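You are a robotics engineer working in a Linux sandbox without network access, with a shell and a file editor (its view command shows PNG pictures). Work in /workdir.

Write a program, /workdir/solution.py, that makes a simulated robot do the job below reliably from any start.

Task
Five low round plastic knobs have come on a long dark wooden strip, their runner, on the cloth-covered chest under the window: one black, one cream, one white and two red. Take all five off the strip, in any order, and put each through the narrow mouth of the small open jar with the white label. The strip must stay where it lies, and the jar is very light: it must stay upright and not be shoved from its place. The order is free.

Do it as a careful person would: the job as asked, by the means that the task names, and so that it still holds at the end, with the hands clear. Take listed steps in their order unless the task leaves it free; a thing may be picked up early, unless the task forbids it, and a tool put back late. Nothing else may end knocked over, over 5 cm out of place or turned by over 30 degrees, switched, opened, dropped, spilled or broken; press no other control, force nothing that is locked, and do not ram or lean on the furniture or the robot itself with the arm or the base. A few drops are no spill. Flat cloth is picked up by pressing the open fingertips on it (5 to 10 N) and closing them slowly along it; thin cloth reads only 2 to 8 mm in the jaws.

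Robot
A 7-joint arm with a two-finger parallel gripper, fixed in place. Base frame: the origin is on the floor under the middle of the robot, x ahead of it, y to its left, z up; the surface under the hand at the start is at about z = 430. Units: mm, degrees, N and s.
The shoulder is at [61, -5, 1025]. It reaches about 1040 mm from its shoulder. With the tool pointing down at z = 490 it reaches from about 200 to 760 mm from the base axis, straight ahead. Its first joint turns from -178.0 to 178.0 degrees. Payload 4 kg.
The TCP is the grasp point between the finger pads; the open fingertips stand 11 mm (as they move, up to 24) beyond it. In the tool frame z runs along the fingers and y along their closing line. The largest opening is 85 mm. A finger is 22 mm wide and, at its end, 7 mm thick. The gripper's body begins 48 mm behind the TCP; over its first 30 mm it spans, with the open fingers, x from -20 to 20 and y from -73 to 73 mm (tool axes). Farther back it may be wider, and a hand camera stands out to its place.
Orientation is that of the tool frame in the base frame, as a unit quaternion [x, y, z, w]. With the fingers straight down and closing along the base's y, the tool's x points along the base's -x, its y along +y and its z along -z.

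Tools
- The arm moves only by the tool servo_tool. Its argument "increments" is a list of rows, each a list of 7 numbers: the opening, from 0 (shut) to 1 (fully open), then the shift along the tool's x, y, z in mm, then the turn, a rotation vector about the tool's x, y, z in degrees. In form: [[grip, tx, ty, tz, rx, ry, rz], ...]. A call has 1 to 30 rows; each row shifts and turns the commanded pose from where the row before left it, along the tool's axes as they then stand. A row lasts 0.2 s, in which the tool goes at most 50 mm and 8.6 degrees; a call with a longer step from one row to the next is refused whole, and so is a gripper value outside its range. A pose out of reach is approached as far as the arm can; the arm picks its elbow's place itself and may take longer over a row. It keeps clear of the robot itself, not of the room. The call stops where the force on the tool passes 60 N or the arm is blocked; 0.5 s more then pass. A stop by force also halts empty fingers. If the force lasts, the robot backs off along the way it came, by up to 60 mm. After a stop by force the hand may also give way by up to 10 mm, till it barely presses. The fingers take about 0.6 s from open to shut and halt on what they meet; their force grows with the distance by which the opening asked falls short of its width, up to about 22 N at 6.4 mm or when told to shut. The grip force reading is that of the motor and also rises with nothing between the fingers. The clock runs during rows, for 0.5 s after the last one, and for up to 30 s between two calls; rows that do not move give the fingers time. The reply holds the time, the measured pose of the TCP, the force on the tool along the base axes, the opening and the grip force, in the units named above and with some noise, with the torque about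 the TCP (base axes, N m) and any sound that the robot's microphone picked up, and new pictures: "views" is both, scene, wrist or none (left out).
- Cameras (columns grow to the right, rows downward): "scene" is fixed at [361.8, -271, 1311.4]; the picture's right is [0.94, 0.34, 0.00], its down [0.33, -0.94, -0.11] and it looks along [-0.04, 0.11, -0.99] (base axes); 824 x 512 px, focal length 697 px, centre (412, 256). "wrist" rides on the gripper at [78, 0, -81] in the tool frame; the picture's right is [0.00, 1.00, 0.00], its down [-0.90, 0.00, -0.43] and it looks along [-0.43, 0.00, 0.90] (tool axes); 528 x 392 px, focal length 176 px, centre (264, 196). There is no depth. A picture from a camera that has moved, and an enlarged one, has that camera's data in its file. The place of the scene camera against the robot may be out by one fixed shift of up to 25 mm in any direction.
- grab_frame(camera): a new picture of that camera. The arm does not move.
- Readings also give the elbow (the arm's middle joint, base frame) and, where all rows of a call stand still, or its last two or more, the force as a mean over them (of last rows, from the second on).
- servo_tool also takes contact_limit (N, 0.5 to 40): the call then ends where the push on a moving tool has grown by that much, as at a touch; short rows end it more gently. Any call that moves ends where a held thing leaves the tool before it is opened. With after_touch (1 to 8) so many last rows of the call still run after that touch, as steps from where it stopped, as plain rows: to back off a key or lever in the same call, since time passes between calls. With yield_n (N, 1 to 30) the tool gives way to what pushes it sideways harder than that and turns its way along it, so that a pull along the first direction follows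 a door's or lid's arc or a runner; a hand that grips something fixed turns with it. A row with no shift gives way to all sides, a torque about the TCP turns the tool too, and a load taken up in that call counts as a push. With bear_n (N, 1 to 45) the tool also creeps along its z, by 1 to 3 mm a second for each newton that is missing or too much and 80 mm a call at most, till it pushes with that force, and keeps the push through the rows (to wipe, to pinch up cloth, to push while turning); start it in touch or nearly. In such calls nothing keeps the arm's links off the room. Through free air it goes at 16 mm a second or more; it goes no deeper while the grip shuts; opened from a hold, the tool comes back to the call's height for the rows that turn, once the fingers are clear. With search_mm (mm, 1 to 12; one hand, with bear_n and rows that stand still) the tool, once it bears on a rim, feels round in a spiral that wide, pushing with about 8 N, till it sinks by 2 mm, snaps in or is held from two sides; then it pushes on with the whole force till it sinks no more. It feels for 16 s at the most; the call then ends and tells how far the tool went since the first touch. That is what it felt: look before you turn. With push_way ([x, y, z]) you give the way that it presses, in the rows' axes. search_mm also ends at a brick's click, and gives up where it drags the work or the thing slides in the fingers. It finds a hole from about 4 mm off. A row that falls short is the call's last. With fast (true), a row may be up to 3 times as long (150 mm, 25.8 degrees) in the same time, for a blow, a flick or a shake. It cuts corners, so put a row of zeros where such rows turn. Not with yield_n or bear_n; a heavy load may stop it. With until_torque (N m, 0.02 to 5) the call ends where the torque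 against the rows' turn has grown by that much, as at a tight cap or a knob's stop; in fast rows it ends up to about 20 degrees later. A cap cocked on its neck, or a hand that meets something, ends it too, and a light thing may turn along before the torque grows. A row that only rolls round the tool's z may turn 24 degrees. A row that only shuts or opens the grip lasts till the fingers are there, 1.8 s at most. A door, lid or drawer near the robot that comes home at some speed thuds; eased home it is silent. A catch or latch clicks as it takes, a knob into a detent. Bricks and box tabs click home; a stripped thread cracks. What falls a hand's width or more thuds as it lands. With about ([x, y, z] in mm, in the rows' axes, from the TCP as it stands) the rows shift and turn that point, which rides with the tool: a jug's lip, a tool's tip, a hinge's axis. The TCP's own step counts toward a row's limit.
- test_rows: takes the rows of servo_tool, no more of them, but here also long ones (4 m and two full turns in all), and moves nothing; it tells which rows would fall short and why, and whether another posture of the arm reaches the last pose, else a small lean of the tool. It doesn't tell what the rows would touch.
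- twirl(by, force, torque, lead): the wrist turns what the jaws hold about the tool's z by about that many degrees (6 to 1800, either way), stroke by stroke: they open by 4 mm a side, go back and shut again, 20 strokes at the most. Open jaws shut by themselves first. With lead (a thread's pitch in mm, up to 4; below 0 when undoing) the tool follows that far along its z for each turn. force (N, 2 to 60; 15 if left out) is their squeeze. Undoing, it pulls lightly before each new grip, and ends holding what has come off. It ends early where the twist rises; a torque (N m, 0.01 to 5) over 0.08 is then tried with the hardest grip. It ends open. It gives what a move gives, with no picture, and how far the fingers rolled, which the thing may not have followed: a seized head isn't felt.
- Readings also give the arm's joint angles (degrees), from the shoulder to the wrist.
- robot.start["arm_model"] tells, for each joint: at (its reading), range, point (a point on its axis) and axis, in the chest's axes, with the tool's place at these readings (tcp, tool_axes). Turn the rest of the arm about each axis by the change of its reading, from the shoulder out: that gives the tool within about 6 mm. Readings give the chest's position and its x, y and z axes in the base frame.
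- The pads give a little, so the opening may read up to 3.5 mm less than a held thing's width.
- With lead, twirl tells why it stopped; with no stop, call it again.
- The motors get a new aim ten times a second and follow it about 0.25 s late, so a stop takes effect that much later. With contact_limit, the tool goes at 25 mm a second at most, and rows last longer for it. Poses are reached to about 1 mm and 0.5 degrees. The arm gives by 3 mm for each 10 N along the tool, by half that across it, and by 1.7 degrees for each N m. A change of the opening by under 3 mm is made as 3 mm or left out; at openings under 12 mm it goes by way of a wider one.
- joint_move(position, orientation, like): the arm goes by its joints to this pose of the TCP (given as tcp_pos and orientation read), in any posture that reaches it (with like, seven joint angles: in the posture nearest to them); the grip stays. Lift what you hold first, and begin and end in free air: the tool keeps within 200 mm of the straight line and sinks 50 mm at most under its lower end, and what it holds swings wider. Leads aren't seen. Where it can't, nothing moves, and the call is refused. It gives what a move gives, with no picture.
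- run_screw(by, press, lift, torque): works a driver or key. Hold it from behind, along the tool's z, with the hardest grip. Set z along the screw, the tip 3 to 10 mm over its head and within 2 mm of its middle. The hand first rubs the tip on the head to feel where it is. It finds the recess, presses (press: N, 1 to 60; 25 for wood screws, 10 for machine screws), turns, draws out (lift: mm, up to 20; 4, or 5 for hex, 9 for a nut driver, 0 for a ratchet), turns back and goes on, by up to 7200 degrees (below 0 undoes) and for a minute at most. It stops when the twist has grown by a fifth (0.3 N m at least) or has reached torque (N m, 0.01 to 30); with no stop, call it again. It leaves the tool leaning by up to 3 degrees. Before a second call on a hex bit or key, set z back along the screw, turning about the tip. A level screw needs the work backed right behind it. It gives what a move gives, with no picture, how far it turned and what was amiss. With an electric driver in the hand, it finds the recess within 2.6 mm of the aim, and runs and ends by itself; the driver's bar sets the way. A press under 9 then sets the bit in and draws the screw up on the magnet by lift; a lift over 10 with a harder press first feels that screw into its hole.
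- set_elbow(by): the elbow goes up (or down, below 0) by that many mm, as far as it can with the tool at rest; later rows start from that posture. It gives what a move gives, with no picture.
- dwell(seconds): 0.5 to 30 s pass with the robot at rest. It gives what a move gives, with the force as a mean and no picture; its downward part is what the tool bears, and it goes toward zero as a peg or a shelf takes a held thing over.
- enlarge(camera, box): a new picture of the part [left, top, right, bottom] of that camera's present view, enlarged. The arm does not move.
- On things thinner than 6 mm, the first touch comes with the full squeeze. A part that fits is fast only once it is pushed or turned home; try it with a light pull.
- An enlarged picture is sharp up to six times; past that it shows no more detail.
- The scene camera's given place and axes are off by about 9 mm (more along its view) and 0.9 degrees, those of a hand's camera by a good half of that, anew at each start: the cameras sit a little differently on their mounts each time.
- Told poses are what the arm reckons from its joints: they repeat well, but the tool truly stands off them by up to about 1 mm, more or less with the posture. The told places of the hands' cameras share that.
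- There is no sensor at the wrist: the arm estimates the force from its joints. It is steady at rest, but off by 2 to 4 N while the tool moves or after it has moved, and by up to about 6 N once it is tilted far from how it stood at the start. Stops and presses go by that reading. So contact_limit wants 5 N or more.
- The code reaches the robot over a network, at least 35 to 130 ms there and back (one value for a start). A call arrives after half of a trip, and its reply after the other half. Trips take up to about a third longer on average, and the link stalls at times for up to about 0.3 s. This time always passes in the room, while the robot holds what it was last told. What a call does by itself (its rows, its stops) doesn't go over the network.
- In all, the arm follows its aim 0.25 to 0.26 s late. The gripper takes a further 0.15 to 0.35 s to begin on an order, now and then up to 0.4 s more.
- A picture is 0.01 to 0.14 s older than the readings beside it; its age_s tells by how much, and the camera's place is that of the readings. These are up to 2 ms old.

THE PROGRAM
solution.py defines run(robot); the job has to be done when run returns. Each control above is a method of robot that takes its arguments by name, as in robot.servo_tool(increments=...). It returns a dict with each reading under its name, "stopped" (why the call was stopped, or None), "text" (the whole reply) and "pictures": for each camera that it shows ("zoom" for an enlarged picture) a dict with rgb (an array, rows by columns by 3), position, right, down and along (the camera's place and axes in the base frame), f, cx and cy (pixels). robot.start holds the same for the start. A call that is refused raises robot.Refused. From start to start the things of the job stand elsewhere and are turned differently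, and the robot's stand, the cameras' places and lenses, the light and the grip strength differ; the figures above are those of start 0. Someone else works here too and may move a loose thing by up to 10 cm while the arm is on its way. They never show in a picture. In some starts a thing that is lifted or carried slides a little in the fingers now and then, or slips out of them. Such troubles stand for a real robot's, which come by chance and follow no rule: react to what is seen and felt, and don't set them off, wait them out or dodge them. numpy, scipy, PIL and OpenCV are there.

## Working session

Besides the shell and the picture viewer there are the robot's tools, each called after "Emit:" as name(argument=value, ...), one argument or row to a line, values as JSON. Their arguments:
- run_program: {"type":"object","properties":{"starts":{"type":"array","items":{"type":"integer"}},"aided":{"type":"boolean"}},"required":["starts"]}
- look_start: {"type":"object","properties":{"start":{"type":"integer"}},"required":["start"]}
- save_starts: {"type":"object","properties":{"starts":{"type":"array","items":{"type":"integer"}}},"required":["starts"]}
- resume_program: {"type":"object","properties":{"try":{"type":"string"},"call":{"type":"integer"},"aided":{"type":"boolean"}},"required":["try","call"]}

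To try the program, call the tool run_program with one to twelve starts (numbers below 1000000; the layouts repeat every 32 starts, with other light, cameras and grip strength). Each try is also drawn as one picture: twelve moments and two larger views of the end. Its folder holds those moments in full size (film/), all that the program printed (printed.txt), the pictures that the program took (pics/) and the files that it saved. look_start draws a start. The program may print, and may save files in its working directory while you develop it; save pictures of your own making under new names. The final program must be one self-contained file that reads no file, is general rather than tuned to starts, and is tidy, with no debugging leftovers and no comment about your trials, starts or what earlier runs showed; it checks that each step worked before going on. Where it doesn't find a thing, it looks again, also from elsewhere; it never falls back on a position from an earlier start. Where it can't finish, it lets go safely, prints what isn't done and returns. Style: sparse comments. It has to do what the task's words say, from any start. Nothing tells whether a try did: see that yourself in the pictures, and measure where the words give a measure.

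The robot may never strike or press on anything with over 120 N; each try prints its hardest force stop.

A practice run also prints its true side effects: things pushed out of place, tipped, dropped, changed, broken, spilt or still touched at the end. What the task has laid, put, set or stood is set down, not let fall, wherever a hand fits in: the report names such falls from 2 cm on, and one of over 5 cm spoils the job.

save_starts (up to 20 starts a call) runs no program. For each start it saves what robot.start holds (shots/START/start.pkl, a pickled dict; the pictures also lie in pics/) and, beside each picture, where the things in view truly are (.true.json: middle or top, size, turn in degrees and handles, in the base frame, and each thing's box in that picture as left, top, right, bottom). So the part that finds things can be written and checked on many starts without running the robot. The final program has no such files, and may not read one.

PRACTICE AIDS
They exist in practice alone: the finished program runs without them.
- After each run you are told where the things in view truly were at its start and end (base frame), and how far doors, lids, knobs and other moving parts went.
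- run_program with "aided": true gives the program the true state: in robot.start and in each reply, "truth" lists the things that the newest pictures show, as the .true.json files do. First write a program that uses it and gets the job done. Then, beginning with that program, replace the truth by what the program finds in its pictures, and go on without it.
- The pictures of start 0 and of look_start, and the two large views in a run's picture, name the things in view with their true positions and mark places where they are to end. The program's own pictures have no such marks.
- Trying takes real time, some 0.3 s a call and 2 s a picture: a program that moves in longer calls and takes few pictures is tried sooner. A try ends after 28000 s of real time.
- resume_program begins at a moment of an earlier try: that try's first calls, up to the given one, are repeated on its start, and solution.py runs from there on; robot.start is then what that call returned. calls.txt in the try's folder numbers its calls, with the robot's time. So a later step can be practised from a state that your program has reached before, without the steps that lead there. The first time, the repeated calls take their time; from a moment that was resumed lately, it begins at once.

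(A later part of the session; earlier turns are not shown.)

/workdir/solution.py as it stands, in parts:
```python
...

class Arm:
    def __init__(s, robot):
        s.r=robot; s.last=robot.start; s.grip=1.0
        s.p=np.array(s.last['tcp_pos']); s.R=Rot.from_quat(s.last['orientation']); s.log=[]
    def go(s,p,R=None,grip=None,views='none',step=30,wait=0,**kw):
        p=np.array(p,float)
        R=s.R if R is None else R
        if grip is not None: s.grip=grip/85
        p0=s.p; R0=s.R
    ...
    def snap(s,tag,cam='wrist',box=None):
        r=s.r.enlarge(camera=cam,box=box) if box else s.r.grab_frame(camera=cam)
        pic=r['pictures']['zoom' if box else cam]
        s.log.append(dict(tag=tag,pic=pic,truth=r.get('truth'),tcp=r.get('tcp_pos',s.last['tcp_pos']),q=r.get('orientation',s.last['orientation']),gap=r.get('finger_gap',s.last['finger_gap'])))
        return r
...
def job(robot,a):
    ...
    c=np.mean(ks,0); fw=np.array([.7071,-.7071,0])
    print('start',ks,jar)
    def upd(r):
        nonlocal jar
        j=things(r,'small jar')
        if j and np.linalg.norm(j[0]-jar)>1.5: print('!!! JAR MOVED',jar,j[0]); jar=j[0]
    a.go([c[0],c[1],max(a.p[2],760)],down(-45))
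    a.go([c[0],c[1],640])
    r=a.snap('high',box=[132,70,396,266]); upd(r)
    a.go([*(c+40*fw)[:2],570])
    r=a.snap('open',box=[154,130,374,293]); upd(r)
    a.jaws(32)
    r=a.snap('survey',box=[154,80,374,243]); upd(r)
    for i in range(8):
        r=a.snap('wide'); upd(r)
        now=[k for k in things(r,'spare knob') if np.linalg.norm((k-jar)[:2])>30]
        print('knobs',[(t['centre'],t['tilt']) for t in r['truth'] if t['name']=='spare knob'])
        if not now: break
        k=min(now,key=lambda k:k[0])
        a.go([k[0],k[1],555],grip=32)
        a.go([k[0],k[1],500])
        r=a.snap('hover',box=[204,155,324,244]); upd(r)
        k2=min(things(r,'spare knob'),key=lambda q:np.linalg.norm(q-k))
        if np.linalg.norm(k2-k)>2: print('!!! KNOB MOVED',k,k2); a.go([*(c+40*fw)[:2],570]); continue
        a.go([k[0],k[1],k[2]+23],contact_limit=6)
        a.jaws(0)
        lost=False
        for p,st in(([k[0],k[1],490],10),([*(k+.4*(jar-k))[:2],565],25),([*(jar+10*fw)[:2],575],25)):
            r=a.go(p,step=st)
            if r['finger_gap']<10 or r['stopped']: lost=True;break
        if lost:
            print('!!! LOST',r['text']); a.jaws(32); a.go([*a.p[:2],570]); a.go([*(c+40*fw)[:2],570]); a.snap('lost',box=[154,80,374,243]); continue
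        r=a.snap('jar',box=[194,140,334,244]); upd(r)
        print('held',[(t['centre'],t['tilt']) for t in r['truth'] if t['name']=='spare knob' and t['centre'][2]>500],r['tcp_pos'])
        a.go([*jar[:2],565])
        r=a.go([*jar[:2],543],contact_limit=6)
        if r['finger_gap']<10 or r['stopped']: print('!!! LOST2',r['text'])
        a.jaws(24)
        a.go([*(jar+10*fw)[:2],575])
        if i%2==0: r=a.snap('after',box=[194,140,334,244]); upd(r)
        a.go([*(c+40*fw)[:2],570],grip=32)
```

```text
truly, parts that move: effects board down footswitch slides from 0 (shut) to 3 (open) mm: -0 at the start, -0 to -0 on the way, -0 at the end; laptop space bar slides from 0 (shut) to 2 (open) mm: -0 at the start, -0 to -0 on the way, -0 at the end; laptop record key slides from 0 (shut) to 2 (open) mm: -0 at the start, -0 to -0 on the way, -0 at the end; effects board up footswitch slides from 0 (shut) to 3 (open) mm: -0 at the start, -0 to -0 on the way, -0 at the end; effects board drive knob turns from 0 (shut) to 300 (open) degrees: 150 at the start, 150 to 150 on the way, 150 at the end; effects board tone knob turns from 0 (shut) to 300 (open) degrees: 150 at the start, 150 to 150 on the way, 150 at the end; effects board level knob turns from 0 (shut) to 300 (open) degrees: 150 at the start, 150 to 150 on the way, 150 at the end; effects board depth knob turns from 0 (shut) to 300 (open) degrees: 150 at the start, 150 to 150 on the way, 150 at the end
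start [array([ 503., -126.,  449.]), array([ 469., -160.,  449.]), array([ 435., -194.,  449.]), array([ 401., -228.,  449.]), array([ 367., -262.,  449.])] [ 481. -308.  473.]
go [ 435.  -194.   797.9] t 1.8 err [-0.1  0.   0.6] [-0.1 -0.1 -0.3] gap 85.3 F [-3.0, -0.5, -0.4]  
go [ 435. -194.  640.] t 3.5 err [-0.5  0.4 -0.1] [ 0.   0.  -0.1] gap 85.3 F [-1.9, 0.2, -0.2]  
go [ 463.3 -222.3  570. ] t 4.7 err [-0.6 -0.  -0.4] [ 0.   0.1 -0.1] gap 85.3 F [-0.8, -0.1, 0.3]  
jaws 32 31.9 0.0 
knobs [([503.0, -126.0, 449.0], 0), ([469.0, -160.0, 449.0], 0), ([435.0, -194.0, 449.0], 0), ([401.0, -228.0, 449.0], 0), ([367.0, -262.0, 449.0], 0)]
go [ 367. -262.  555.] t 8.1 err [-0.2 -0.3  0.3] [ 0.1 -0.  -0.2] gap 31.9 F [-2.3, 0.4, 0.5]  
go [ 367. -262.  500.] t 9.1 err [ 0.2 -0.1  0.2] [ 0.1  0.1 -0.2] gap 31.9 F [-1.2, -0.3, 0.1]  
go [ 367. -262.  472.] t 10.8 err [-0.2  0.  -0.5] [ 0.   0.1 -0.1] gap 31.9 F [-0.9, -0.2, -0.5]  
jaws 0 15.7 28.7 
go [ 367. -262.  490.] t 13.4 err [-0.4  0.  -0.1] [ 0.1 -0.  -0.1] gap 15.1 F [-2.1, -0.2, -0.9]  
go [ 412.6 -280.4  565. ] t 14.9 err [-0.7  0.7  0.1] [ 0.2  0.2 -0.1] gap 14.8 F [-1.9, -1.4, -2.3]  
go [ 488.1 -315.1  575. ] t 16.2 err [-0.8  0.3 -1.1] [ 0.2  0.2 -0. ] gap 14.8 F [-0.8, -0.6, 0.2]  
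Traceback (most recent call last):
  File "solution.py", line 47, in run
    try: job(robot,a)
         ~~~^^^^^^^^^
  File "solution.py", line 84, in job
    print('held',[(t['centre'],t['tilt']) for t in r['truth'] if t['name']=='spare knob' and t['centre'][2]>500],r['tcp_pos'])
                                                                                                                 ~^^^^^^^^^^^
KeyError: 'tcp_pos'

start 6: the program crashed; ended at 18 s after 17 calls; force stops 0; side effects: spare knob is still touched; picture: runs/005_start6/film.png
truly, at the start (base frame, mm): spare knob middle [467.0, -162.0, 449.0], turned -45.0 degrees; small jar middle [446.0, -343.0, 473.0], turned -134.0 degrees; spare knob middle [433.0, -196.0, 449.0], turned -45.0 degrees; spare knob middle [400.0, -230.0, 449.0], turned -45.0 degrees; spare knob middle [366.0, -264.0, 449.0], turned -45.0 degrees; spare knob middle [332.0, -298.0, 449.0], turned -45.0 degrees; manuscript book middle [680.0, -239.0, 743.0], turned -116.0 degrees; music stand middle [728.0, -263.0, 692.0], turned -116.0 degrees; mouse mat middle [640.0, -209.0, 440.0], turned -118.0 degrees; computer mouse middle [691.0, -235.0, 452.0], turned -100.0 degrees; hygrometer middle [724.0, 2.0, 496.0], turned -127.0 degrees; dry fingerboard middle [400.0, -230.0, 436.0], turned -135.0 degrees; coiled string middle [548.0, -411.0, 432.0], turned -135.0 degrees; effects board down footswitch middle [438.0, -492.0, 510.0], slid to -0.0 (shut 0.0, open 3.0)
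truly, at the end (base frame, mm): spare knob middle [467.0, -162.0, 449.0], turned -45.0 degrees; small jar middle [446.0, -343.0, 473.0], turned -134.0 degrees; spare knob middle [433.0, -196.0, 449.0], turned -45.0 degrees; spare knob middle [400.0, -230.0, 449.0], turned -45.0 degrees; spare knob middle [366.0, -264.0, 449.0], turned -45.0 degrees; spare knob middle [452.0, -349.0, 553.0], turned -45.0 degrees; effects board down footswitch middle [438.0, -492.0, 510.0], slid to -0.0 (shut 0.0, open 3.0); coiled string middle [548.0, -411.0, 432.0], turned -135.0 degrees; dry fingerboard middle [400.0, -230.0, 436.0], turned -135.0 degrees; small jar lid middle [531.0, -488.0, 439.0], turned -135.0 degrees; effects board up footswitch middle [353.0, -535.0, 510.0], slid to -0.0 (shut 0.0, open 3.0); effects board drive knob middle [503.0, -580.0, 521.0], turned to 150.0 degrees (shut 0.0, open 300.0); mouse mat middle [640.0, -209.0, 440.0], turned -118.0 degrees; effects cable middle [459.0, -615.0, 567.0]; music stand middle [728.0, -263.0, 692.0], turned -116.0 degrees; tape measure middle [644.0, -492.0, 447.0], turned -115.0 degrees
truly, parts that move: effects board down footswitch slides from 0 (shut) to 3 (open) mm: -0 at the start, -0 to -0 on the way, -0 at the end; laptop space bar slides from 0 (shut) to 2 (open) mm: -0 at the start, -0 to -0 on the way, -0 at the end; effects board up footswitch slides from 0 (shut) to 3 (open) mm: -0 at the start, -0 to -0 on the way, -0 at the end; effects board drive knob turns from 0 (shut) to 300 (open) degrees: 150 at the start, 150 to 150 on the way, 150 at the end; effects board depth knob turns from 0 (shut) to 300 (open) degrees: 150 at the start, 150 to 150 on the way, 150 at the end
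start [array([ 467., -162.,  449.]), array([ 433., -196.,  449.]), array([ 400., -230.,  449.]), array([ 366., -264.,  449.]), array([ 332., -298.,  449.])] [ 446. -343.  473.]
go [ 399.6 -230.   814.5] t 1.8 err [-1.  -0.1  0.1] [ 0.1 -0.3 -0.2] gap 85.2 F [-0.1, 0.2, -0.3]  
go [ 399.6 -230.   640. ] t 3.6 err [-0.1 -0.1 -0.6] [ 0.1 -0.  -0. ] gap 85.2 F [0.0, 0.2, 0.0]  
go [ 427.9 -258.3  570. ] t 5.1 err [-0.9 -0.4 -0.5] [ 0.1 -0.   0.1] gap 85.2 F [-0.1, 0.5, 0.2]  
jaws 32 31.6 0.1 
knobs [([467.0, -162.0, 449.0], 0), ([433.0, -196.0, 449.0], 0), ([400.0, -230.0, 449.0], 0), ([366.0, -264.0, 449.0], 0), ([332.0, -298.0, 449.0], 0)]
go [ 332. -298.  555.] t 8.9 err [ 0.   0.4 -0.2] [ 0.2 -0.2  0.1] gap 31.6 F [-0.1, 0.3, -0.6]  
go [ 332. -298.  500.] t 10.1 err [-0.1 -0.1 -0.4] [ 0.1 -0.   0.1] gap 31.6 F [0.1, -0.5, 0.2]  
go [ 332. -298.  472.] t 12.0 err [-0.3 -0.7 -0.4] [ 0.2 -0.1 -0. ] gap 31.6 F [0.0, -0.3, 1.2]  
jaws 0 15.6 19.6 
go [ 332. -298.  490.] t 14.6 err [0.2 0.3 0.1] [ 0.2 -0.1  0.1] gap 15.6 F [-0.2, 0.6, -0.7]  
go [ 377.6 -316.   565. ] t 16.1 err [-0.5 -0.4  0.2] [ 0.1 -0.   0.1] gap 15.6 F [-0.1, -0.1, 0.1]  
go [ 453.1 -350.1  575. ] t 17.5 err [-0.4  1.  -0.8] [0.1 0.1 0.1] gap 15.6 F [-0.4, -0.7, 1.4]  
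Traceback (most recent call last):
  File "solution.py", line 47, in run
    try: job(robot,a)
         ~~~^^^^^^^^^
  File "solution.py", line 84, in job
    print('held',[(t['centre'],t['tilt']) for t in r['truth'] if t['name']=='spare knob' and t['centre'][2]>500],r['tcp_pos'])
                                                                                                                 ~^^^^^^^^^^^
KeyError: 'tcp_pos'

start 7: the program crashed; ended at 16 s after 17 calls; force stops 0; side effects: spare knob is still touched; picture: runs/005_start7/film.png
truly, at the start (base frame, mm): spare knob middle [503.0, -197.0, 449.0], turned -45.0 degrees; small jar middle [481.0, -379.0, 473.0], turned -134.0 degrees; spare knob middle [469.0, -231.0, 449.0], turned -45.0 degrees; spare knob middle [435.0, -265.0, 449.0], turned -45.0 degrees; spare knob middle [401.0, -299.0, 449.0], turned -45.0 degrees; spare knob middle [367.0, -333.0, 449.0], turned -45.0 degrees; manuscript book middle [715.0, -274.0, 743.0], turned -116.0 degrees; music stand middle [763.0, -298.0, 692.0], turned -116.0 degrees; dry fingerboard middle [435.0, -265.0, 436.0], turned -135.0 degrees; laptop space bar middle [285.0, -574.0, 743.0], slid to -0.0 (shut 0.0, open 2.0); mouse mat middle [676.0, -245.0, 440.0], turned -118.0 degrees; effects board down footswitch middle [473.0, -527.0, 510.0], slid to -0.0 (shut 0.0, open 3.0); laptop middle [265.0, -620.0, 743.0], turned -153.0 degrees; coiled string middle [583.0, -446.0, 432.0], turned -135.0 degrees
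truly, at the end (base frame, mm): spare knob middle [503.0, -197.0, 449.0], turned -45.0 degrees; small jar middle [481.0, -379.0, 473.0], turned -134.0 degrees; spare knob middle [469.0, -231.0, 449.0], turned -45.0 degrees; spare knob middle [435.0, -265.0, 449.0], turned -45.0 degrees; spare knob middle [401.0, -299.0, 449.0], turned -45.0 degrees; spare knob middle [488.0, -386.0, 553.0], turned -45.0 degrees; effects board down footswitch middle [473.0, -527.0, 510.0], slid to -0.0 (shut 0.0, open 3.0); coiled string middle [583.0, -446.0, 432.0], turned -135.0 degrees; dry fingerboard middle [435.0, -265.0, 436.0], turned -135.0 degrees; small jar lid middle [566.0, -523.0, 439.0], turned -135.0 degrees; effects board up footswitch middle [388.0, -570.0, 510.0], slid to -0.0 (shut 0.0, open 3.0); mouse mat middle [676.0, -245.0, 440.0], turned -118.0 degrees; effects cable middle [494.0, -650.0, 567.0]; music stand middle [763.0, -298.0, 692.0], turned -116.0 degrees; tape measure middle [679.0, -528.0, 447.0], turned -115.0 degrees; effects board rate knob middle [454.0, -659.0, 521.0], turned to 150.0 degrees (shut 0.0, open 300.0)
truly, parts that move: laptop space bar slides from 0 (shut) to 2 (open) mm: -0 at the start, -0 to -0 on the way, -0 at the end; effects board down footswitch slides from 0 (shut) to 3 (open) mm: -0 at the start, -0 to -0 on the way, -0 at the end; effects board up footswitch slides from 0 (shut) to 3 (open) mm: -0 at the start, -0 to -0 on the way, -0 at the end; effects board drive knob turns from 0 (shut) to 300 (open) degrees: 150 at the start, 150 to 150 on the way, 150 at the end; effects board depth knob turns from 0 (shut) to 300 (open) degrees: 150 at the start, 150 to 150 on the way, 150 at the end; effects board mix knob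 turns from 0 (shut) to 300 (open) degrees: 150 at the start, 150 to 150 on the way, 150 at the end; effects board rate knob turns from 0 (shut) to 300 (open) degrees: 150 at the start, 150 to 150 on the way, 150 at the end
start [array([ 503., -197.,  449.]), array([ 469., -231.,  449.]), array([ 435., -265.,  449.]), array([ 401., -299.,  449.]), array([ 367., -333.,  449.])] [ 481. -379.  473.]
go [ 435.  -265.   799.7] t 1.8 err [0.6 0.  0.1] [ 0.  0. -0.] gap 85.2 F [0.9, 0.9, 0.8]  
go [ 435. -265.  640.] t 3.6 err [-0.1 -0.1  0.1] [-0.1  0.1  0.1] gap 85.2 F [-0.2, -1.2, 1.7]  
go [ 463.3 -293.3  570. ] t 4.8 err [-0.1  0.3  0.2] [-0.1  0.1  0.1] gap 85.2 F [0.7, 0.1, 0.7]  
jaws 32 32.4 0.0 
knobs [([503.0, -197.0, 449.0], 0), ([469.0, -231.0, 449.0], 0), ([435.0, -265.0, 449.0], 0), ([401.0, -299.0, 449.0], 0), ([367.0, -333.0, 449.0], 0)]
go [ 367. -333.  555.] t 8.2 err [-0.2  1.2  0.1] [ 0.1 -0.   0.1] gap 32.4 F [0.1, 0.0, 0.2]  
go [ 367. -333.  500.] t 9.2 err [-0.6  0.3 -0.1] [-0.1  0.1  0.1] gap 32.4 F [1.0, 0.1, 1.8]  
go [ 367. -333.  472.] t 11.0 err [-0.1  0.7 -0.2] [-0.1  0.   0.1] gap 32.4 F [-0.2, 0.1, 1.1]  
jaws 0 15.6 39.4 
go [ 367. -333.  490.] t 13.6 err [-0.4  0.9  0.2] [-0.1  0.   0.1] gap 15.6 F [1.0, -0.1, 0.3]  
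go [ 412.6 -351.4  565. ] t 15.0 err [-0.1  1.1  0.7] [-0.1  0.1  0.1] gap 15.6 F [0.0, -0.6, 0.9]  
go [ 488.1 -386.1  575. ] t 16.4 err [-1.2  0.8  0.1] [0.1 0.2 0.1] gap 15.6 F [-0.4, 0.5, 0.0]  
Traceback (most recent call last):
  File "solution.py", line 47, in run
    try: job(robot,a)
         ~~~^^^^^^^^^
  File "solution.py", line 84, in job
    print('held',[(t['centre'],t['tilt']) for t in r['truth'] if t['name']=='spare knob' and t['centre'][2]>500],r['tcp_pos'])
                                                                                                                 ~^^^^^^^^^^^
KeyError: 'tcp_pos'

start 8: the program crashed; ended at 18 s after 17 calls; force stops 0; side effects: spare knob is still touched; picture: runs/005_start8/film.png
truly, at the start (base frame, mm): spare knob middle [538.0, -162.0, 449.0], turned -45.0 degrees; small jar middle [517.0, -343.0, 473.0], turned -134.0 degrees; spare knob middle [504.0, -196.0, 449.0], turned -45.0 degrees; spare knob middle [470.0, -230.0, 449.0], turned -45.0 degrees; spare knob middle [436.0, -264.0, 449.0], turned -45.0 degrees; spare knob middle [402.0, -298.0, 449.0], turned -45.0 degrees; laptop space bar middle [320.0, -539.0, 743.0], slid to -0.0 (shut 0.0, open 2.0); laptop middle [300.0, -584.0, 743.0], turned -153.0 degrees; laptop record key middle [370.0, -575.0, 761.0], slid to -0.0 (shut 0.0, open 2.0); laptop stand middle [313.0, -650.0, 602.0], turned -153.0 degrees; effects board down footswitch middle [508.0, -492.0, 510.0], slid to -0.0 (shut 0.0, open 3.0); effects cable middle [529.0, -615.0, 567.0]; effects board rate knob middle [489.0, -623.0, 521.0], turned to 150.0 degrees (shut 0.0, open 300.0); effects board middle [351.0, -657.0, 500.0], turned -153.0 degrees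; effects board level knob middle [520.0, -607.0, 521.0], turned to 150.0 degrees (shut 0.0, open 300.0); effects board tone knob middle [545.0, -590.0, 520.0], turned to 150.0 degrees (shut 0.0, open 300.0)
truly, at the end (base frame, mm): spare knob middle [538.0, -162.0, 449.0], turned -45.0 degrees; small jar middle [517.0, -343.0, 473.0], turned -134.0 degrees; spare knob middle [504.0, -196.0, 449.0], turned -45.0 degrees; spare knob middle [470.0, -230.0, 449.0], turned -45.0 degrees; spare knob middle [436.0, -264.0, 449.0], turned -45.0 degrees; spare knob middle [523.0, -350.0, 552.0], turned -45.0 degrees; effects board down footswitch middle [508.0, -492.0, 510.0], slid to -0.0 (shut 0.0, open 3.0); coiled string middle [619.0, -411.0, 432.0], turned -135.0 degrees; dry fingerboard middle [470.0, -230.0, 436.0], turned -135.0 degrees; effects board up footswitch middle [424.0, -535.0, 510.0], slid to -0.0 (shut 0.0, open 3.0); effects board tone knob middle [545.0, -590.0, 520.0], turned to 150.0 degrees (shut 0.0, open 300.0); mouse mat middle [711.0, -209.0, 440.0], turned -118.0 degrees; effects board level knob middle [520.0, -607.0, 521.0], turned to 150.0 degrees (shut 0.0, open 300.0); effects cable middle [529.0, -615.0, 567.0]; music stand middle [799.0, -263.0, 692.0], turned -116.0 degrees; tape measure middle [714.0, -492.0, 447.0], turned -115.0 degrees
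truly, parts that move: laptop space bar slides from 0 (shut) to 2 (open) mm: -0 at the start, -0 to -0 on the way, -0 at the end; laptop record key slides from 0 (shut) to 2 (open) mm: -0 at the start, -0 to -0 on the way, -0 at the end; effects board down footswitch slides from 0 (shut) to 3 (open) mm: -0 at the start, -0 to -0 on the way, -0 at the end; effects board rate knob turns from 0 (shut) to 300 (open) degrees: 150 at the start, 150 to 150 on the way, 150 at the end; effects board level knob turns from 0 (shut) to 300 (open) degrees: 150 at the start, 150 to 150 on the way, 150 at the end; effects board tone knob turns from 0 (shut) to 300 (open) degrees: 150 at the start, 150 to 150 on the way, 150 at the end; effects board up footswitch slides from 0 (shut) to 3 (open) mm: -0 at the start, -0 to -0 on the way, -0 at the end; effects board drive knob turns from 0 (shut) to 300 (open) degrees: 150 at the start, 150 to 150 on the way, 150 at the end
start [array([ 538., -162.,  449.]), array([ 504., -196.,  449.]), array([ 470., -230.,  449.]), array([ 436., -264.,  449.]), array([ 402., -298.,  449.])] [ 517. -343.  473.]
go [ 470. -230.  760.] t 2.6 err [-0.2  0.1  0.3] [-0.3  0.1 -0. ] gap 85.2 F [-0.8, -0.1, -0.3]  
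go [ 470. -230.  640.] t 4.0 err [-0.1  0.3 -0.6] [-0.2  0.2  0.1] gap 85.2 F [-0.6, -1.0, 1.6]  
go [ 498.3 -258.3  570. ] t 5.3 err [ 0.  -0.2 -0.1] [-0.1  0.1  0.1] gap 85.2 F [0.3, -0.1, 0.6]  
jaws 32 31.6 0.1 
knobs [([538.0, -162.0, 449.0], 0), ([504.0, -196.0, 449.0], 0), ([470.0, -230.0, 449.0], 0), ([436.0, -264.0, 449.0], 0), ([402.0, -298.0, 449.0], 0)]
go [ 402. -298.  555.] t 9.1 err [-0.2  0.7  0.1] [-0.1  0.   0.1] gap 31.6 F [-0.3, 1.1, -0.8]  
go [ 402. -298.  500.] t 10.2 err [ 0.1  0.1 -0.5] [-0.2  0.2  0.1] gap 31.6 F [0.4, -0.2, -0.5]  
go [ 402. -298.  472.] t 12.1 err [-0.8  0.1 -0.8] [-0.2  0.2  0.1] gap 31.6 F [0.0, -0.6, -0.9]  
jaws 0 15.6 27.0 
go [ 402. -298.  490.] t 15.2 err [0.  0.7 0.4] [-0.2  0.2  0.1] gap 15.6 F [0.0, -1.1, -0.2]  
go [ 448. -316.  565.] t 16.6 err [-0.4 -0.3  1. ] [-0.2  0.2  0.1] gap 15.6 F [-1.1, -0.2, -0.8]  
go [ 524.1 -350.1  575. ] t 18.0 err [-0.7  0.9 -0.8] [-0.   0.3  0.1] gap 15.6 F [0.1, 0.8, -1.0]  
Traceback (most recent call last):
  File "solution.py", line 47, in run
    try: job(robot,a)
         ~~~^^^^^^^^^
  File "solution.py", line 84, in job
    print('held',[(t['centre'],t['tilt']) for t in r['truth'] if t['name']=='spare knob' and t['centre'][2]>500],r['tcp_pos'])
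                                                                                                                 ~^^^^^^^^^^^
KeyError: 'tcp_pos'

start 9: the program crashed; ended at 16 s after 17 calls; force stops 0; side effects: spare knob is still touched; picture: runs/005_start9/film.png
truly, at the start (base frame, mm): spare knob middle [538.0, -91.0, 449.0], turned -45.0 degrees; small jar middle [517.0, -273.0, 473.0], turned -134.0 degrees; spare knob middle [504.0, -125.0, 449.0], turned -45.0 degrees; spare knob middle [470.0, -159.0, 449.0], turned -45.0 degrees; spare knob middle [436.0, -193.0, 449.0], turned -45.0 degrees; spare knob middle [402.0, -227.0, 449.0], turned -45.0 degrees; manuscript book middle [750.0, -168.0, 743.0], turned -116.0 degrees; music stand middle [799.0, -192.0, 692.0], turned -116.0 degrees; dry fingerboard middle [470.0, -159.0, 436.0], turned -135.0 degrees; effects board down footswitch middle [508.0, -421.0, 510.0], slid to -0.0 (shut 0.0, open 3.0); laptop middle [300.0, -514.0, 743.0], turned -153.0 degrees; effects board up footswitch middle [424.0, -464.0, 510.0], slid to -0.0 (shut 0.0, open 3.0); mouse mat middle [711.0, -139.0, 440.0], turned -118.0 degrees; coiled string middle [619.0, -340.0, 432.0], turned -135.0 degrees; effects cable middle [529.0, -544.0, 567.0]; small jar lid middle [601.0, -417.0, 439.0], turned -135.0 degrees
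truly, at the end (base frame, mm): spare knob middle [538.0, -91.0, 449.0], turned -45.0 degrees; small jar middle [517.0, -273.0, 473.0], turned -134.0 degrees; spare knob middle [504.0, -125.0, 449.0], turned -45.0 degrees; spare knob middle [470.0, -159.0, 449.0], turned -45.0 degrees; spare knob middle [436.0, -193.0, 449.0], turned -45.0 degrees; spare knob middle [525.0, -279.0, 552.0], turned -45.0 degrees; effects board down footswitch middle [508.0, -421.0, 510.0], slid to -0.0 (shut 0.0, open 3.0); coiled string middle [619.0, -340.0, 432.0], turned -135.0 degrees; dry fingerboard middle [470.0, -159.0, 436.0], turned -135.0 degrees; small jar lid middle [601.0, -417.0, 439.0], turned -135.0 degrees; effects board up footswitch middle [424.0, -464.0, 510.0], slid to -0.0 (shut 0.0, open 3.0); mouse mat middle [711.0, -139.0, 440.0], turned -118.0 degrees; effects board level knob middle [520.0, -537.0, 521.0], turned to 150.0 degrees (shut 0.0, open 300.0); effects cable middle [529.0, -544.0, 567.0]; music stand middle [799.0, -192.0, 692.0], turned -116.0 degrees; tape measure middle [714.0, -422.0, 447.0], turned -115.0 degrees
truly, parts that move: effects board down footswitch slides from 0 (shut) to 3 (open) mm: -0 at the start, -0 to -0 on the way, -0 at the end; effects board up footswitch slides from 0 (shut) to 3 (open) mm: -0 at the start, -0 to -0 on the way, -0 at the end; effects board drive knob turns from 0 (shut) to 300 (open) degrees: 150 at the start, 150 to 150 on the way, 150 at the end; effects board depth knob turns from 0 (shut) to 300 (open) degrees: 150 at the start, 150 to 150 on the way, 150 at the end; effects board mix knob turns from 0 (shut) to 300 (open) degrees: 150 at the start, 150 to 150 on the way, 150 at the end; effects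 board level knob turns from 0 (shut) to 300 (open) degrees: 150 at the start, 150 to 150 on the way, 150 at the end
start [array([538., -91., 449.]), array([ 504., -125.,  449.]), array([ 470., -159.,  449.]), array([ 436., -193.,  449.]), array([ 402., -227.,  449.])] [ 517. -273.  473.]
go [ 470.  -159.   778.7] t 1.8 err [ 0.3 -0.5  0.6] [-0.1  0.   0.1] gap 85.2 F [-0.2, -0.6, 0.5]  
go [ 470. -159.  640.] t 3.3 err [ 0.3 -0.5 -0.3] [-0.2  0.1  0.1] gap 85.2 F [0.1, -0.2, 1.1]  
go [ 498.3 -187.3  570. ] t 4.5 err [-0.1  0.3 -0.6] [-0.1  0.1  0.1] gap 85.2 F [1.0, 0.5, 0.6]  
jaws 32 31.5 0.1 
knobs [([538.0, -91.0, 449.0], 0), ([504.0, -125.0, 449.0], 0), ([470.0, -159.0, 449.0], 0), ([436.0, -193.0, 449.0], 0), ([402.0, -227.0, 449.0], 0)]
go [ 402. -227.  555.] t 8.0 err [ 0.3 -0.3  1. ] [-0.1  0.  -0. ] gap 31.5 F [0.4, -0.3, -0.2]  
go [ 402. -227.  500.] t 8.9 err [ 0.4 -0.8 -0.2] [-0.2  0.2 -0. ] gap 31.5 F [1.3, 0.1, 0.2]  
go [ 402. -227.  472.] t 10.7 err [0.4 0.4 0. ] [-0.   0.3 -0. ] gap 31.5 F [0.0, 0.5, -0.5]  
jaws 0 15.5 24.8 
go [ 402. -227.  490.] t 13.2 err [ 0.4  0.4 -0.7] [-0.   0.3 -0. ] gap 15.5 F [0.4, -0.3, -1.3]  
go [ 448.  -245.4  565. ] t 14.5 err [-0.6  0.3  0.8] [0.  0.1 0.1] gap 15.5 F [0.9, 1.0, 0.3]  
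go [ 524.1 -280.1  575. ] t 16.0 err [0.3 0.6 0.2] [-0.1  0.   0.1] gap 15.5 F [2.5, -0.2, -0.2]  
Traceback (most recent call last):
  File "solution.py", line 47, in run
    try: job(robot,a)
         ~~~^^^^^^^^^
  File "solution.py", line 84, in job
    print('held',[(t['centre'],t['tilt']) for t in r['truth'] if t['name']=='spare knob' and t['centre'][2]>500],r['tcp_pos'])
                                                                                                                 ~^^^^^^^^^^^
KeyError: 'tcp_pos'

start 10: the program crashed; ended at 17 s after 17 calls; force stops 0; side effects: spare knob is still touched; picture: runs/005_start10/film.png
truly, at the start (base frame, mm): spare knob middle [503.0, -127.0, 449.0], turned -45.0 degrees; small jar middle [481.0, -308.0, 473.0], turned -134.0 degrees; spare knob middle [469.0, -161.0, 449.0], turned -45.0 degrees; spare knob middle [435.0, -194.0, 449.0], turned -45.0 degrees; spare knob middle [401.0, -228.0, 449.0], turned -45.0 degrees; spare knob middle [367.0, -262.0, 449.0], turned -45.0 degrees; laptop space bar middle [285.0, -504.0, 743.0], slid to -0.0 (shut 0.0, open 2.0); laptop middle [265.0, -549.0, 743.0], turned -153.0 degrees; laptop enter key middle [177.0, -608.0, 758.0], slid to -0.0 (shut 0.0, open 2.0); laptop record key middle [334.0, -539.0, 761.0], slid to -0.0 (shut 0.0, open 2.0); laptop stand middle [278.0, -615.0, 602.0], turned -153.0 degrees; effects board up footswitch middle [388.0, -500.0, 510.0], slid to -0.0 (shut 0.0, open 3.0); effects board middle [316.0, -621.0, 500.0], turned -153.0 degrees; padded sleeve middle [308.0, -605.0, 449.0], turned -153.0 degrees; effects board down footswitch middle [473.0, -457.0, 510.0], slid to -0.0 (shut 0.0, open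 3.0); effects board rate knob middle [454.0, -588.0, 521.0], turned to 150.0 degrees (shut 0.0, open 300.0)
truly, at the end (base frame, mm): spare knob middle [503.0, -127.0, 449.0], turned -45.0 degrees; small jar middle [481.0, -308.0, 473.0], turned -134.0 degrees; spare knob middle [469.0, -161.0, 449.0], turned -45.0 degrees; spare knob middle [435.0, -194.0, 449.0], turned -45.0 degrees; spare knob middle [401.0, -228.0, 449.0], turned -45.0 degrees; spare knob middle [488.0, -314.0, 553.0], turned -45.0 degrees; effects board down footswitch middle [473.0, -457.0, 510.0], slid to -0.0 (shut 0.0, open 3.0); coiled string middle [583.0, -376.0, 432.0], turned -135.0 degrees; dry fingerboard middle [435.0, -194.0, 436.0], turned -135.0 degrees; small jar lid middle [566.0, -453.0, 439.0], turned -135.0 degrees; effects board up footswitch middle [388.0, -500.0, 510.0], slid to -0.0 (shut 0.0, open 3.0); effects board drive knob middle [538.0, -545.0, 521.0], turned to 150.0 degrees (shut 0.0, open 300.0); effects board tone knob middle [510.0, -555.0, 520.0], turned to 150.0 degrees (shut 0.0, open 300.0); mouse mat middle [676.0, -174.0, 440.0], turned -118.0 degrees; effects board level knob middle [485.0, -572.0, 521.0], turned to 150.0 degrees (shut 0.0, open 300.0); effects cable middle [494.0, -580.0, 567.0]
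truly, parts that move: laptop space bar slides from 0 (shut) to 2 (open) mm: -0 at the start, -0 to -0 on the way, -0 at the end; laptop enter key slides from 0 (shut) to 2 (open) mm: -0 at the start, -0 to -0 on the way, -0 at the end; laptop record key slides from 0 (shut) to 2 (open) mm: -0 at the start, -0 to -0 on the way, -0 at the end; effects board up footswitch slides from 0 (shut) to 3 (open) mm: -0 at the start, -0 to -0 on the way, -0 at the end; effects board down footswitch slides from 0 (shut) to 3 (open) mm: -0 at the start, -0 to -0 on the way, -0 at the end; effects board rate knob turns from 0 (shut) to 300 (open) degrees: 150 at the start, 150 to 150 on the way, 150 at the end; effects board drive knob turns from 0 (shut) to 300 (open) degrees: 150 at the start, 150 to 150 on the way, 150 at the end; effects board rhythm footswitch slides from 0 (shut) to 3 (open) mm: -0 at the start, -0 to -0 on the way, -0 at the end
start [array([ 503., -127.,  449.]), array([ 469., -161.,  449.]), array([ 435., -194.,  449.]), array([ 401., -228.,  449.]), array([ 367., -262.,  449.])] [ 481. -308.  473.]
go [ 435.  -194.4  760. ] t 3.0 err [ 0.6  0.4 -0.1] [-0.2  0.2  0.2] gap 85.1 F [-0.5, 1.3, 2.0]  
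go [ 435.  -194.4  640. ] t 4.3 err [ 0.7 -0.1 -0.1] [-0.2  0.2 -0.2] gap 85.1 F [-0.1, 1.5, -0.7]  
go [ 463.3 -222.7  570. ] t 5.6 err [ 0.5 -0.4 -0.6] [-0.1  0.1 -0. ] gap 85.1 F [-2.0, 1.4, 0.4]  
jaws 32 31.4 0.0 
knobs [([503.0, -127.0, 449.0], 0), ([469.0, -161.0, 449.0], 0), ([435.0, -194.0, 449.0], 0), ([401.0, -228.0, 449.0], 0), ([367.0, -262.0, 449.0], 0)]
go [ 367. -262.  555.] t 9.1 err [-0.4 -0.1  0.5] [ 0.   0.  -0.2] gap 31.4 F [-0.8, 1.6, -0.8]  
go [ 367. -262.  500.] t 10.1 err [ 0.4 -0.1  0. ] [ 0.  0. -0.] gap 31.4 F [-1.8, -0.7, 0.5]  
go [ 367. -262.  472.] t 11.8 err [-0.2  0.5 -0.5] [ 0.  0. -0.] gap 31.4 F [-0.2, 0.2, 1.7]  
jaws 0 15.5 41.0 
go [ 367. -262.  490.] t 14.4 err [ 0.2  0.3 -0.1] [ 0.   0.1 -0.2] gap 15.5 F [0.1, 3.6, -1.0]  
go [ 412.6 -280.4  565. ] t 15.8 err [-0.3  0.4  0.4] [ 0.   0.1 -0. ] gap 15.5 F [-2.5, 1.3, -0.3]  
go [ 488.1 -315.1  575. ] t 17.1 err [0.  0.9 0.3] [ 0.2  0.2 -0. ] gap 15.5 F [-2.2, 2.0, 0.7]  
Traceback (most recent call last):
  File "solution.py", line 47, in run
    try: job(robot,a)
         ~~~^^^^^^^^^
  File "solution.py", line 84, in job
    print('held',[(t['centre'],t['tilt']) for t in r['truth'] if t['name']=='spare knob' and t['centre'][2]>500],r['tcp_pos'])
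                                                                                                                 ~^^^^^^^^^^^
KeyError: 'tcp_pos'

start 11: the program crashed; ended at 18 s after 17 calls; force stops 0; side effects: spare knob is still touched; picture: runs/005_start11/film.png
truly, at the start (base frame, mm): spare knob middle [467.0, -162.0, 449.0], turned -45.0 degrees; small jar middle [446.0, -343.0, 473.0], turned -134.0 degrees; spare knob middle [433.0, -196.0, 449.0], turned -45.0 degrees; spare knob middle [400.0, -230.0, 449.0], turned -45.0 degrees; spare knob middle [366.0, -264.0, 449.0], turned -45.0 degrees; spare knob middle [332.0, -298.0, 449.0], turned -45.0 degrees; manuscript book middle [680.0, -239.0, 743.0], turned -116.0 degrees; green amp power switch middle [713.0, 239.0, 543.0], turned to 12.0 degrees (shut -12.0, open 12.0); hygrometer middle [724.0, 2.0, 496.0], turned -127.0 degrees; green amp master knob middle [723.0, 282.0, 542.0], turned to 90.0 degrees (shut 0.0, open 300.0); green amp notch knob middle [733.0, 314.0, 542.0], turned to 0.0 degrees (shut 0.0, open 300.0); music stand middle [728.0, -263.0, 692.0], turned -116.0 degrees; green amp reverb knob middle [744.0, 347.0, 542.0], turned to 90.0 degrees (shut 0.0, open 300.0); green amp chorus knob middle [754.0, 379.0, 542.0], turned to 0.0 degrees (shut 0.0, open 300.0)
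truly, at the end (base frame, mm): spare knob middle [467.0, -162.0, 449.0], turned -45.0 degrees; small jar middle [446.0, -343.0, 473.0], turned -134.0 degrees; spare knob middle [433.0, -196.0, 449.0], turned -45.0 degrees; spare knob middle [400.0, -230.0, 449.0], turned -45.0 degrees; spare knob middle [366.0, -264.0, 449.0], turned -45.0 degrees; spare knob middle [453.0, -350.0, 549.0], turned -49.0 degrees; effects board down footswitch middle [438.0, -492.0, 510.0], slid to -0.0 (shut 0.0, open 3.0); coiled string middle [548.0, -411.0, 432.0], turned -135.0 degrees; dry fingerboard middle [400.0, -230.0, 436.0], turned -135.0 degrees; effects board up footswitch middle [353.0, -535.0, 510.0], slid to -0.0 (shut 0.0, open 3.0); mouse mat middle [640.0, -209.0, 440.0], turned -118.0 degrees; effects cable middle [458.0, -615.0, 567.0]; music stand middle [728.0, -263.0, 692.0], turned -116.0 degrees; tape measure middle [643.0, -493.0, 447.0], turned -115.0 degrees; effects board rate knob middle [418.0, -623.0, 521.0], turned to 150.0 degrees (shut 0.0, open 300.0); computer mouse middle [691.0, -235.0, 452.0], turned -100.0 degrees
truly, parts that move: green amp power switch turns from -12 (shut) to 12 (open) degrees: 12 at the start, 12 to 12 on the way, 12 at the end; green amp master knob turns from 0 (shut) to 300 (open) degrees: 90 at the start, 90 to 90 on the way, 90 at the end; green amp notch knob turns from 0 (shut) to 300 (open) degrees: 0 at the start, 0 to 0 on the way, 0 at the end; green amp reverb knob turns from 0 (shut) to 300 (open) degrees: 90 at the start, 90 to 90 on the way, 90 at the end; green amp chorus knob turns from 0 (shut) to 300 (open) degrees: 0 at the start, 0 to 0 on the way, 0 at the end; effects board up footswitch slides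 from 0 (shut) to 3 (open) mm: -0 at the start, -0 to -0 on the way, -0 at the end; effects board drive knob turns from 0 (shut) to 300 (open) degrees: 150 at the start, 150 to 150 on the way, 150 at the end; effects board depth knob turns from 0 (shut) to 300 (open) degrees: 150 at the start, 150 to 150 on the way, 150 at the end
start [array([ 467., -162.,  449.]), array([ 433., -196.,  449.]), array([ 400., -230.,  449.]), array([ 366., -264.,  449.]), array([ 332., -298.,  449.])] [ 446. -343.  473.]
go [ 399.6 -230.   826.7] t 3.0 err [-0.5 -0.4  0.1] [ 0.2 -0.1 -0. ] gap 85.2 F [0.2, -1.8, -1.4]  
go [ 399.6 -230.   640. ] t 4.9 err [ 0.6  0.3 -0.8] [0.  0.1 0.2] gap 85.2 F [0.8, -0.5, -0.7]  
go [ 427.9 -258.3  570. ] t 6.1 err [-0.5 -0.5 -0.2] [0.1 0.1 0.1] gap 85.2 F [-0.6, -0.5, -0.4]  
jaws 32 31.6 0.0 
knobs [([467.0, -162.0, 449.0], 0), ([433.0, -196.0, 449.0], 0), ([400.0, -230.0, 449.0], 0), ([366.0, -264.0, 449.0], 0), ([332.0, -298.0, 449.0], 0)]
go [ 332. -298.  555.] t 9.6 err [-0.7  0.7 -0.3] [ 0.1 -0.   0.2] gap 31.6 F [0.7, -1.1, -1.1]  
go [ 332. -298.  500.] t 10.5 err [-0.3 -0.1 -0.3] [0.  0.1 0.2] gap 31.6 F [-0.3, -1.0, 0.1]  
go [ 332. -298.  472.] t 12.2 err [ 0.   0.3 -0.3] [0.  0.1 0.2] gap 31.6 F [0.3, -1.3, -1.6]  
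jaws 0 15.6 36.0 
go [ 332. -298.  490.] t 14.7 err [-0.5  0.5 -0.3] [0.  0.1 0.2] gap 15.6 F [-0.5, -0.9, -0.2]  
go [ 377.6 -316.   565. ] t 16.1 err [-0.6  0.1  0.3] [0.  0.1 0.2] gap 15.2 F [-0.8, -3.5, 0.6]  
go [ 453.1 -350.1  575. ] t 17.4 err [-0.3  0.3 -0.5] [0.2 0.2 0.2] gap 14.8 F [0.0, -1.2, -0.5]  
Traceback (most recent call last):
  File "solution.py", line 47, in run
    try: job(robot,a)
         ~~~^^^^^^^^^
  File "solution.py", line 84, in job
    print('held',[(t['centre'],t['tilt']) for t in r['truth'] if t['name']=='spare knob' and t['centre'][2]>500],r['tcp_pos'])
                                                                                                                 ~^^^^^^^^^^^
KeyError: 'tcp_pos'

start 12: the program crashed; ended at 18 s after 17 calls; force stops 0; side effects: spare knob is still touched; picture: runs/005_start12/film.png
truly, at the start (base frame, mm): spare knob middle [503.0, -197.0, 449.0], turned -45.0 degrees; small jar middle [481.0, -379.0, 473.0], turned -134.0 degrees; spare knob middle [469.0, -231.0, 449.0], turned -45.0 degrees; spare knob middle [435.0, -265.0, 449.0], turned -45.0 degrees; spare knob middle [401.0, -299.0, 449.0], turned -45.0 degrees; spare knob middle [367.0, -333.0, 449.0], turned -45.0 degrees; manuscript book middle [715.0, -274.0, 743.0], turned -116.0 degrees; hygrometer middle [760.0, -33.0, 496.0], turned -127.0 degrees; music stand middle [763.0, -298.0, 692.0], turned -116.0 degrees
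truly, at the end (base frame, mm): spare knob middle [503.0, -197.0, 449.0], turned -45.0 degrees; small jar middle [481.0, -379.0, 473.0], turned -134.0 degrees; spare knob middle [469.0, -231.0, 449.0], turned -45.0 degrees; spare knob middle [435.0, -265.0, 449.0], turned -45.0 degrees; spare knob middle [401.0, -299.0, 449.0], turned -45.0 degrees; spare knob middle [488.0, -386.0, 553.0], turned -45.0 degrees; effects board down footswitch middle [473.0, -527.0, 510.0], slid to -0.0 (shut 0.0, open 3.0); coiled string middle [583.0, -446.0, 432.0], turned -135.0 degrees; dry fingerboard middle [435.0, -265.0, 436.0], turned -135.0 degrees; effects board up footswitch middle [388.0, -570.0, 510.0], slid to -0.0 (shut 0.0, open 3.0); mouse mat middle [676.0, -245.0, 440.0], turned -118.0 degrees; effects cable middle [494.0, -650.0, 567.0]; music stand middle [763.0, -298.0, 692.0], turned -116.0 degrees; tape measure middle [679.0, -528.0, 447.0], turned -115.0 degrees; effects board rate knob middle [454.0, -659.0, 521.0], turned to 150.0 degrees (shut 0.0, open 300.0); computer mouse middle [726.0, -271.0, 452.0], turned -100.0 degrees
truly, parts that move: laptop space bar slides from 0 (shut) to 2 (open) mm: -0 at the start, -0 to -0 on the way, -0 at the end; effects board down footswitch slides from 0 (shut) to 3 (open) mm: -0 at the start, -0 to -0 on the way, -0 at the end; effects board up footswitch slides from 0 (shut) to 3 (open) mm: -0 at the start, -0 to -0 on the way, -0 at the end; effects board drive knob turns from 0 (shut) to 300 (open) degrees: 150 at the start, 150 to 150 on the way, 150 at the end; effects board depth knob turns from 0 (shut) to 300 (open) degrees: 150 at the start, 150 to 150 on the way, 150 at the end; effects board mix knob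 turns from 0 (shut) to 300 (open) degrees: 150 at the start, 150 to 150 on the way, 150 at the end; effects board power switch turns from -12 (shut) to 12 (open) degrees: 12 at the start, 12 to 12 on the way, 12 at the end; effects board rate knob turns from 0 (shut) to 300 (open) degrees: 150 at the start, 150 to 150 on the way, 150 at the end
start [array([ 503., -197.,  449.]), array([ 469., -231.,  449.]), array([ 435., -265.,  449.]), array([ 401., -299.,  449.]), array([ 367., -333.,  449.])] [ 481. -379.  473.]
go [ 435.  -265.   823.6] t 2.7 err [-0.9 -0.1  0. ] [ 0.1 -0.   0.1] gap 85.3 F [-0.6, -0.9, 0.2]  
go [ 435. -265.  640.] t 4.8 err [-0.4 -0.3  0. ] [0.  0.1 0.1] gap 85.3 F [-0.9, -0.6, -0.1]  
go [ 463.3 -293.3  570. ] t 6.1 err [-0.3  0.1  0.2] [0.1 0.2 0.1] gap 85.3 F [-0.6, 0.0, -0.4]  
jaws 32 31.6 0.1 
knobs [([503.0, -197.0, 449.0], 0), ([469.0, -231.0, 449.0], 0), ([435.0, -265.0, 449.0], 0), ([401.0, -299.0, 449.0], 0), ([367.0, -333.0, 449.0], 0)]
go [ 367. -333.  555.] t 9.9 err [-0.9 -0.1  0.5] [0.  0.  0.1] gap 31.6 F [-0.3, -0.1, -0.4]  
go [ 367. -333.  500.] t 10.9 err [0.4 0.2 0.6] [0.  0.1 0.2] gap 31.6 F [-1.6, -0.9, 0.8]  
go [ 367. -333.  472.] t 12.7 err [-0.3  0.3  0.6] [0.  0.1 0.2] gap 31.6 F [-0.3, 0.9, 0.4]  
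jaws 0 15.1 30.0 
go [ 367. -333.  490.] t 15.3 err [-0.5  0.4  0. ] [0.  0.1 0.2] gap 15.1 F [-0.4, -1.6, -0.8]  
go [ 412.6 -351.4  565. ] t 16.7 err [0.2 0.2 0.5] [0.1 0.2 0.1] gap 15.1 F [-0.9, 0.5, -0.4]  
go [ 488.1 -386.1  575. ] t 18.3 err [-0.2  0.4  1.2] [0.  0.  0.1] gap 15.1 F [-0.9, -0.9, 0.3]  
Traceback (most recent call last):
  File "solution.py", line 47, in run
    try: job(robot,a)
         ~~~^^^^^^^^^
  File "solution.py", line 84, in job
    print('held',[(t['centre'],t['tilt']) for t in r['truth'] if t['name']=='spare knob' and t['centre'][2]>500],r['tcp_pos'])
                                                                                                                 ~^^^^^^^^^^^
KeyError: 'tcp_pos'
```

```bash
cd /workdir; python3 - <<'E'
s=open('solution.py').read()
s=s.replace(">500],r['tcp_pos'])",">500],a.last['tcp_pos'])")
s=s.replace("class Arm:","import builtins\nLOG=open('log.txt','w')\ndef print(*a):\n    builtins.print(*a,file=LOG,flush=True)\n    if str(a[0]).startswith('!!!'): builtins.print(*[str(x)[:60] for x in a])\nclass Arm:",1)
s=s.replace("a.go([k[0],k[1],k[2]+23],contact_limit=6)","a.go([k[0],k[1],k[2]+22],contact_limit=6)")
s=s.replace("r=a.snap('high',box=[132,70,396,266]); upd(r)","r=a.snap('high',box=[132,70,396,266]); upd(r)")
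s=s.replace("print('!!! LOST',r['text'])","print('!!! LOST',i,r['stopped']); print(r['text'])").replace("print('!!! LOST2',r['text'])","print('!!! LOST2',i,r['stopped']); print(r['text'])")
open('solution.py','w').write(s)
E
grep -n "LOST" solution.py; ls runs/005_start1; du -sh runs
```

```text
87:            print('!!! LOST',i,r['stopped']); print(r['text']); a.jaws(32); a.go([*a.p[:2],570]); a.go([*(c+40*fw)[:2],570]); a.snap('lost',box=[154,80,374,243]); continue
92:        if r['finger_gap']<10 or r['stopped']: print('!!! LOST2',i,r['stopped']); print(r['text'])
calls.txt
film
film.png
log.pkl
pics
printed.txt
solution.py
151M	runs
```

Emit:
run_program(
  starts=[5],
  aided=true,
)

```text
start 5: the program ran to its end; ended at 85 s after 86 calls; force stops 0; side effects: none; picture: runs/006_start5/film.png
truly, at the start (base frame, mm): spare knob middle [503.0, -126.0, 449.0], turned -45.0 degrees; small jar middle [481.0, -308.0, 473.0], turned -134.0 degrees; spare knob middle [469.0, -160.0, 449.0], turned -45.0 degrees; spare knob middle [435.0, -194.0, 449.0], turned -45.0 degrees; spare knob middle [401.0, -228.0, 449.0], turned -45.0 degrees; spare knob middle [367.0, -262.0, 449.0], turned -45.0 degrees; manuscript book middle [715.0, -204.0, 743.0], turned -116.0 degrees; music stand middle [763.0, -227.0, 692.0], turned -116.0 degrees; mouse mat middle [676.0, -174.0, 440.0], turned -118.0 degrees; hygrometer middle [760.0, 37.0, 496.0], turned -127.0 degrees; dry fingerboard middle [435.0, -194.0, 436.0], turned -135.0 degrees; coiled string middle [583.0, -376.0, 432.0], turned -135.0 degrees; effects board down footswitch middle [473.0, -456.0, 510.0], slid to -0.0 (shut 0.0, open 3.0)
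truly, at the end (base frame, mm): spare knob middle [486.0, -323.0, 448.0], turned -64.0 degrees; small jar middle [481.0, -308.0, 473.0], turned -134.0 degrees; spare knob middle [482.0, -295.0, 456.0], turned -51.0 degrees; spare knob middle [475.0, -298.0, 441.0], turned -39.0 degrees; spare knob middle [472.0, -317.0, 443.0], turned -134.0 degrees; spare knob middle [494.0, -305.0, 441.0], turned -42.0 degrees; dry fingerboard middle [435.0, -194.0, 436.0], turned -135.0 degrees; mouse mat middle [676.0, -174.0, 440.0], turned -118.0 degrees; coiled string middle [583.0, -376.0, 433.0], turned -135.0 degrees; effects board down footswitch middle [473.0, -456.0, 510.0], slid to -0.0 (shut 0.0, open 3.0); music stand middle [763.0, -227.0, 692.0], turned -116.0 degrees; small jar lid middle [566.0, -453.0, 439.0], turned -134.0 degrees; computer mouse middle [726.0, -200.0, 452.0], turned -100.0 degrees; effects board up footswitch middle [388.0, -500.0, 510.0], slid to -0.0 (shut 0.0, open 3.0); manuscript book middle [715.0, -204.0, 743.0], turned -116.0 degrees; effects board drive knob middle [538.0, -545.0, 521.0], turned to 150.0 degrees (shut 0.0, open 300.0)
truly, parts that move: effects board down footswitch slides from 0 (shut) to 3 (open) mm: -0 at the start, -0 to -0 on the way, -0 at the end; laptop space bar slides from 0 (shut) to 2 (open) mm: -0 at the start, -0 to -0 on the way, -0 at the end; laptop record key slides from 0 (shut) to 2 (open) mm: -0 at the start, -0 to -0 on the way, -0 at the end; effects board up footswitch slides from 0 (shut) to 3 (open) mm: -0 at the start, -0 to -0 on the way, -0 at the end; effects board drive knob turns from 0 (shut) to 300 (open) degrees: 150 at the start, 150 to 150 on the way, 150 at the end; effects board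 tone knob turns from 0 (shut) to 300 (open) degrees: 150 at the start, 150 to 150 on the way, 150 at the end; effects board level knob turns from 0 (shut) to 300 (open) degrees: 150 at the start, 150 to 150 on the way, 150 at the end; effects board depth knob turns from 0 (shut) to 300 (open) degrees: 150 at the start, 150 to 150 on the way, 150 at the end
```

```bash
cd /workdir; grep -E "held|jaws|471|543" runs/006_start5/log.txt | cut -c1-170
```

```text
jaws 32 31.9 0.1 
go [ 367. -262.  471.] t 10.7 err [-0.2  0.5 -0.2] [ 0.1  0.1 -0.1] gap 31.9 F [-0.8, -0.8, 0.1]  
jaws 0 15.7 28.7 
held [([488.0, -316.0, 554.0], 0)] [487.7, -315.3, 575.6]
go [ 481. -308.  543.] t 18.6 err [-0.3  0.6  0.1] [ 0.1 -0.  -0.2] gap 15.7 F [-0.5, 0.1, -1.2]  
jaws 24 24.4 0.2 
go [ 401. -228.  471.] t 26.4 err [-0.7  0.3  0.7] [ 0.1 -0.  -0.2] gap 32.5 F [0.2, -0.6, 0.3]  
jaws 0 15.7 28.9 
held [([488.0, -316.0, 552.0], 0)] [487.8, -315.2, 575.1]
go [ 481. -308.  543.] t 33.8 err [-0.3  0.4  0.2] [ 0.1  0.1 -0. ] gap 15.1 F [-0.6, -1.0, -0.8]  
jaws 24 24.1 0.0 
go [ 435. -194.  471.] t 41.3 err [-1.   0.9  0.5] [ 0.1  0.1 -0.2] gap 31.9 F [-1.7, -2.5, 0.3]  
jaws 0 15.7 28.6 
held [([488.0, -315.0, 551.0], 0)] [487.6, -314.8, 576.2]
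go [ 481. -308.  543.] t 49.0 err [0.5 0.  0.6] [ 0.1  0.1 -0.2] gap 14.8 F [-1.7, -0.9, -0.3]  
jaws 24 23.5 0.0 
go [ 469. -160.  471.] t 56.8 err [0.1 0.  1.3] [ 0.1  0.1 -0.2] gap 32.5 F [-0.9, -1.0, -3.6]  
jaws 0 15.7 28.3 
held [([488.0, -316.0, 553.0], 0)] [488.1, -316.1, 576.4]
go [ 481. -308.  543.] t 64.8 err [-0.4  0.2  1.1] [ 0.1  0.1 -0.2] gap 15.7 F [-3.1, -0.2, 0.5]  
jaws 24 24.1 0.0 
go [ 503. -126.  471.] t 72.8 err [-0.8  0.1  1.1] [ 0.3  0.  -0.1] gap 31.9 F [-1.1, 0.1, 0.0]  
jaws 0 15.7 28.9 
held [([488.0, -316.0, 550.0], 0)] [487.4, -315.3, 575.9]
go [ 481. -308.  543.] t 80.6 err [-0.6 -0.1  1.1] [ 0.3  0.  -0.1] gap 14.8 F [-1.5, -0.8, -0.4]  
jaws 24 24.4 0.1 
```

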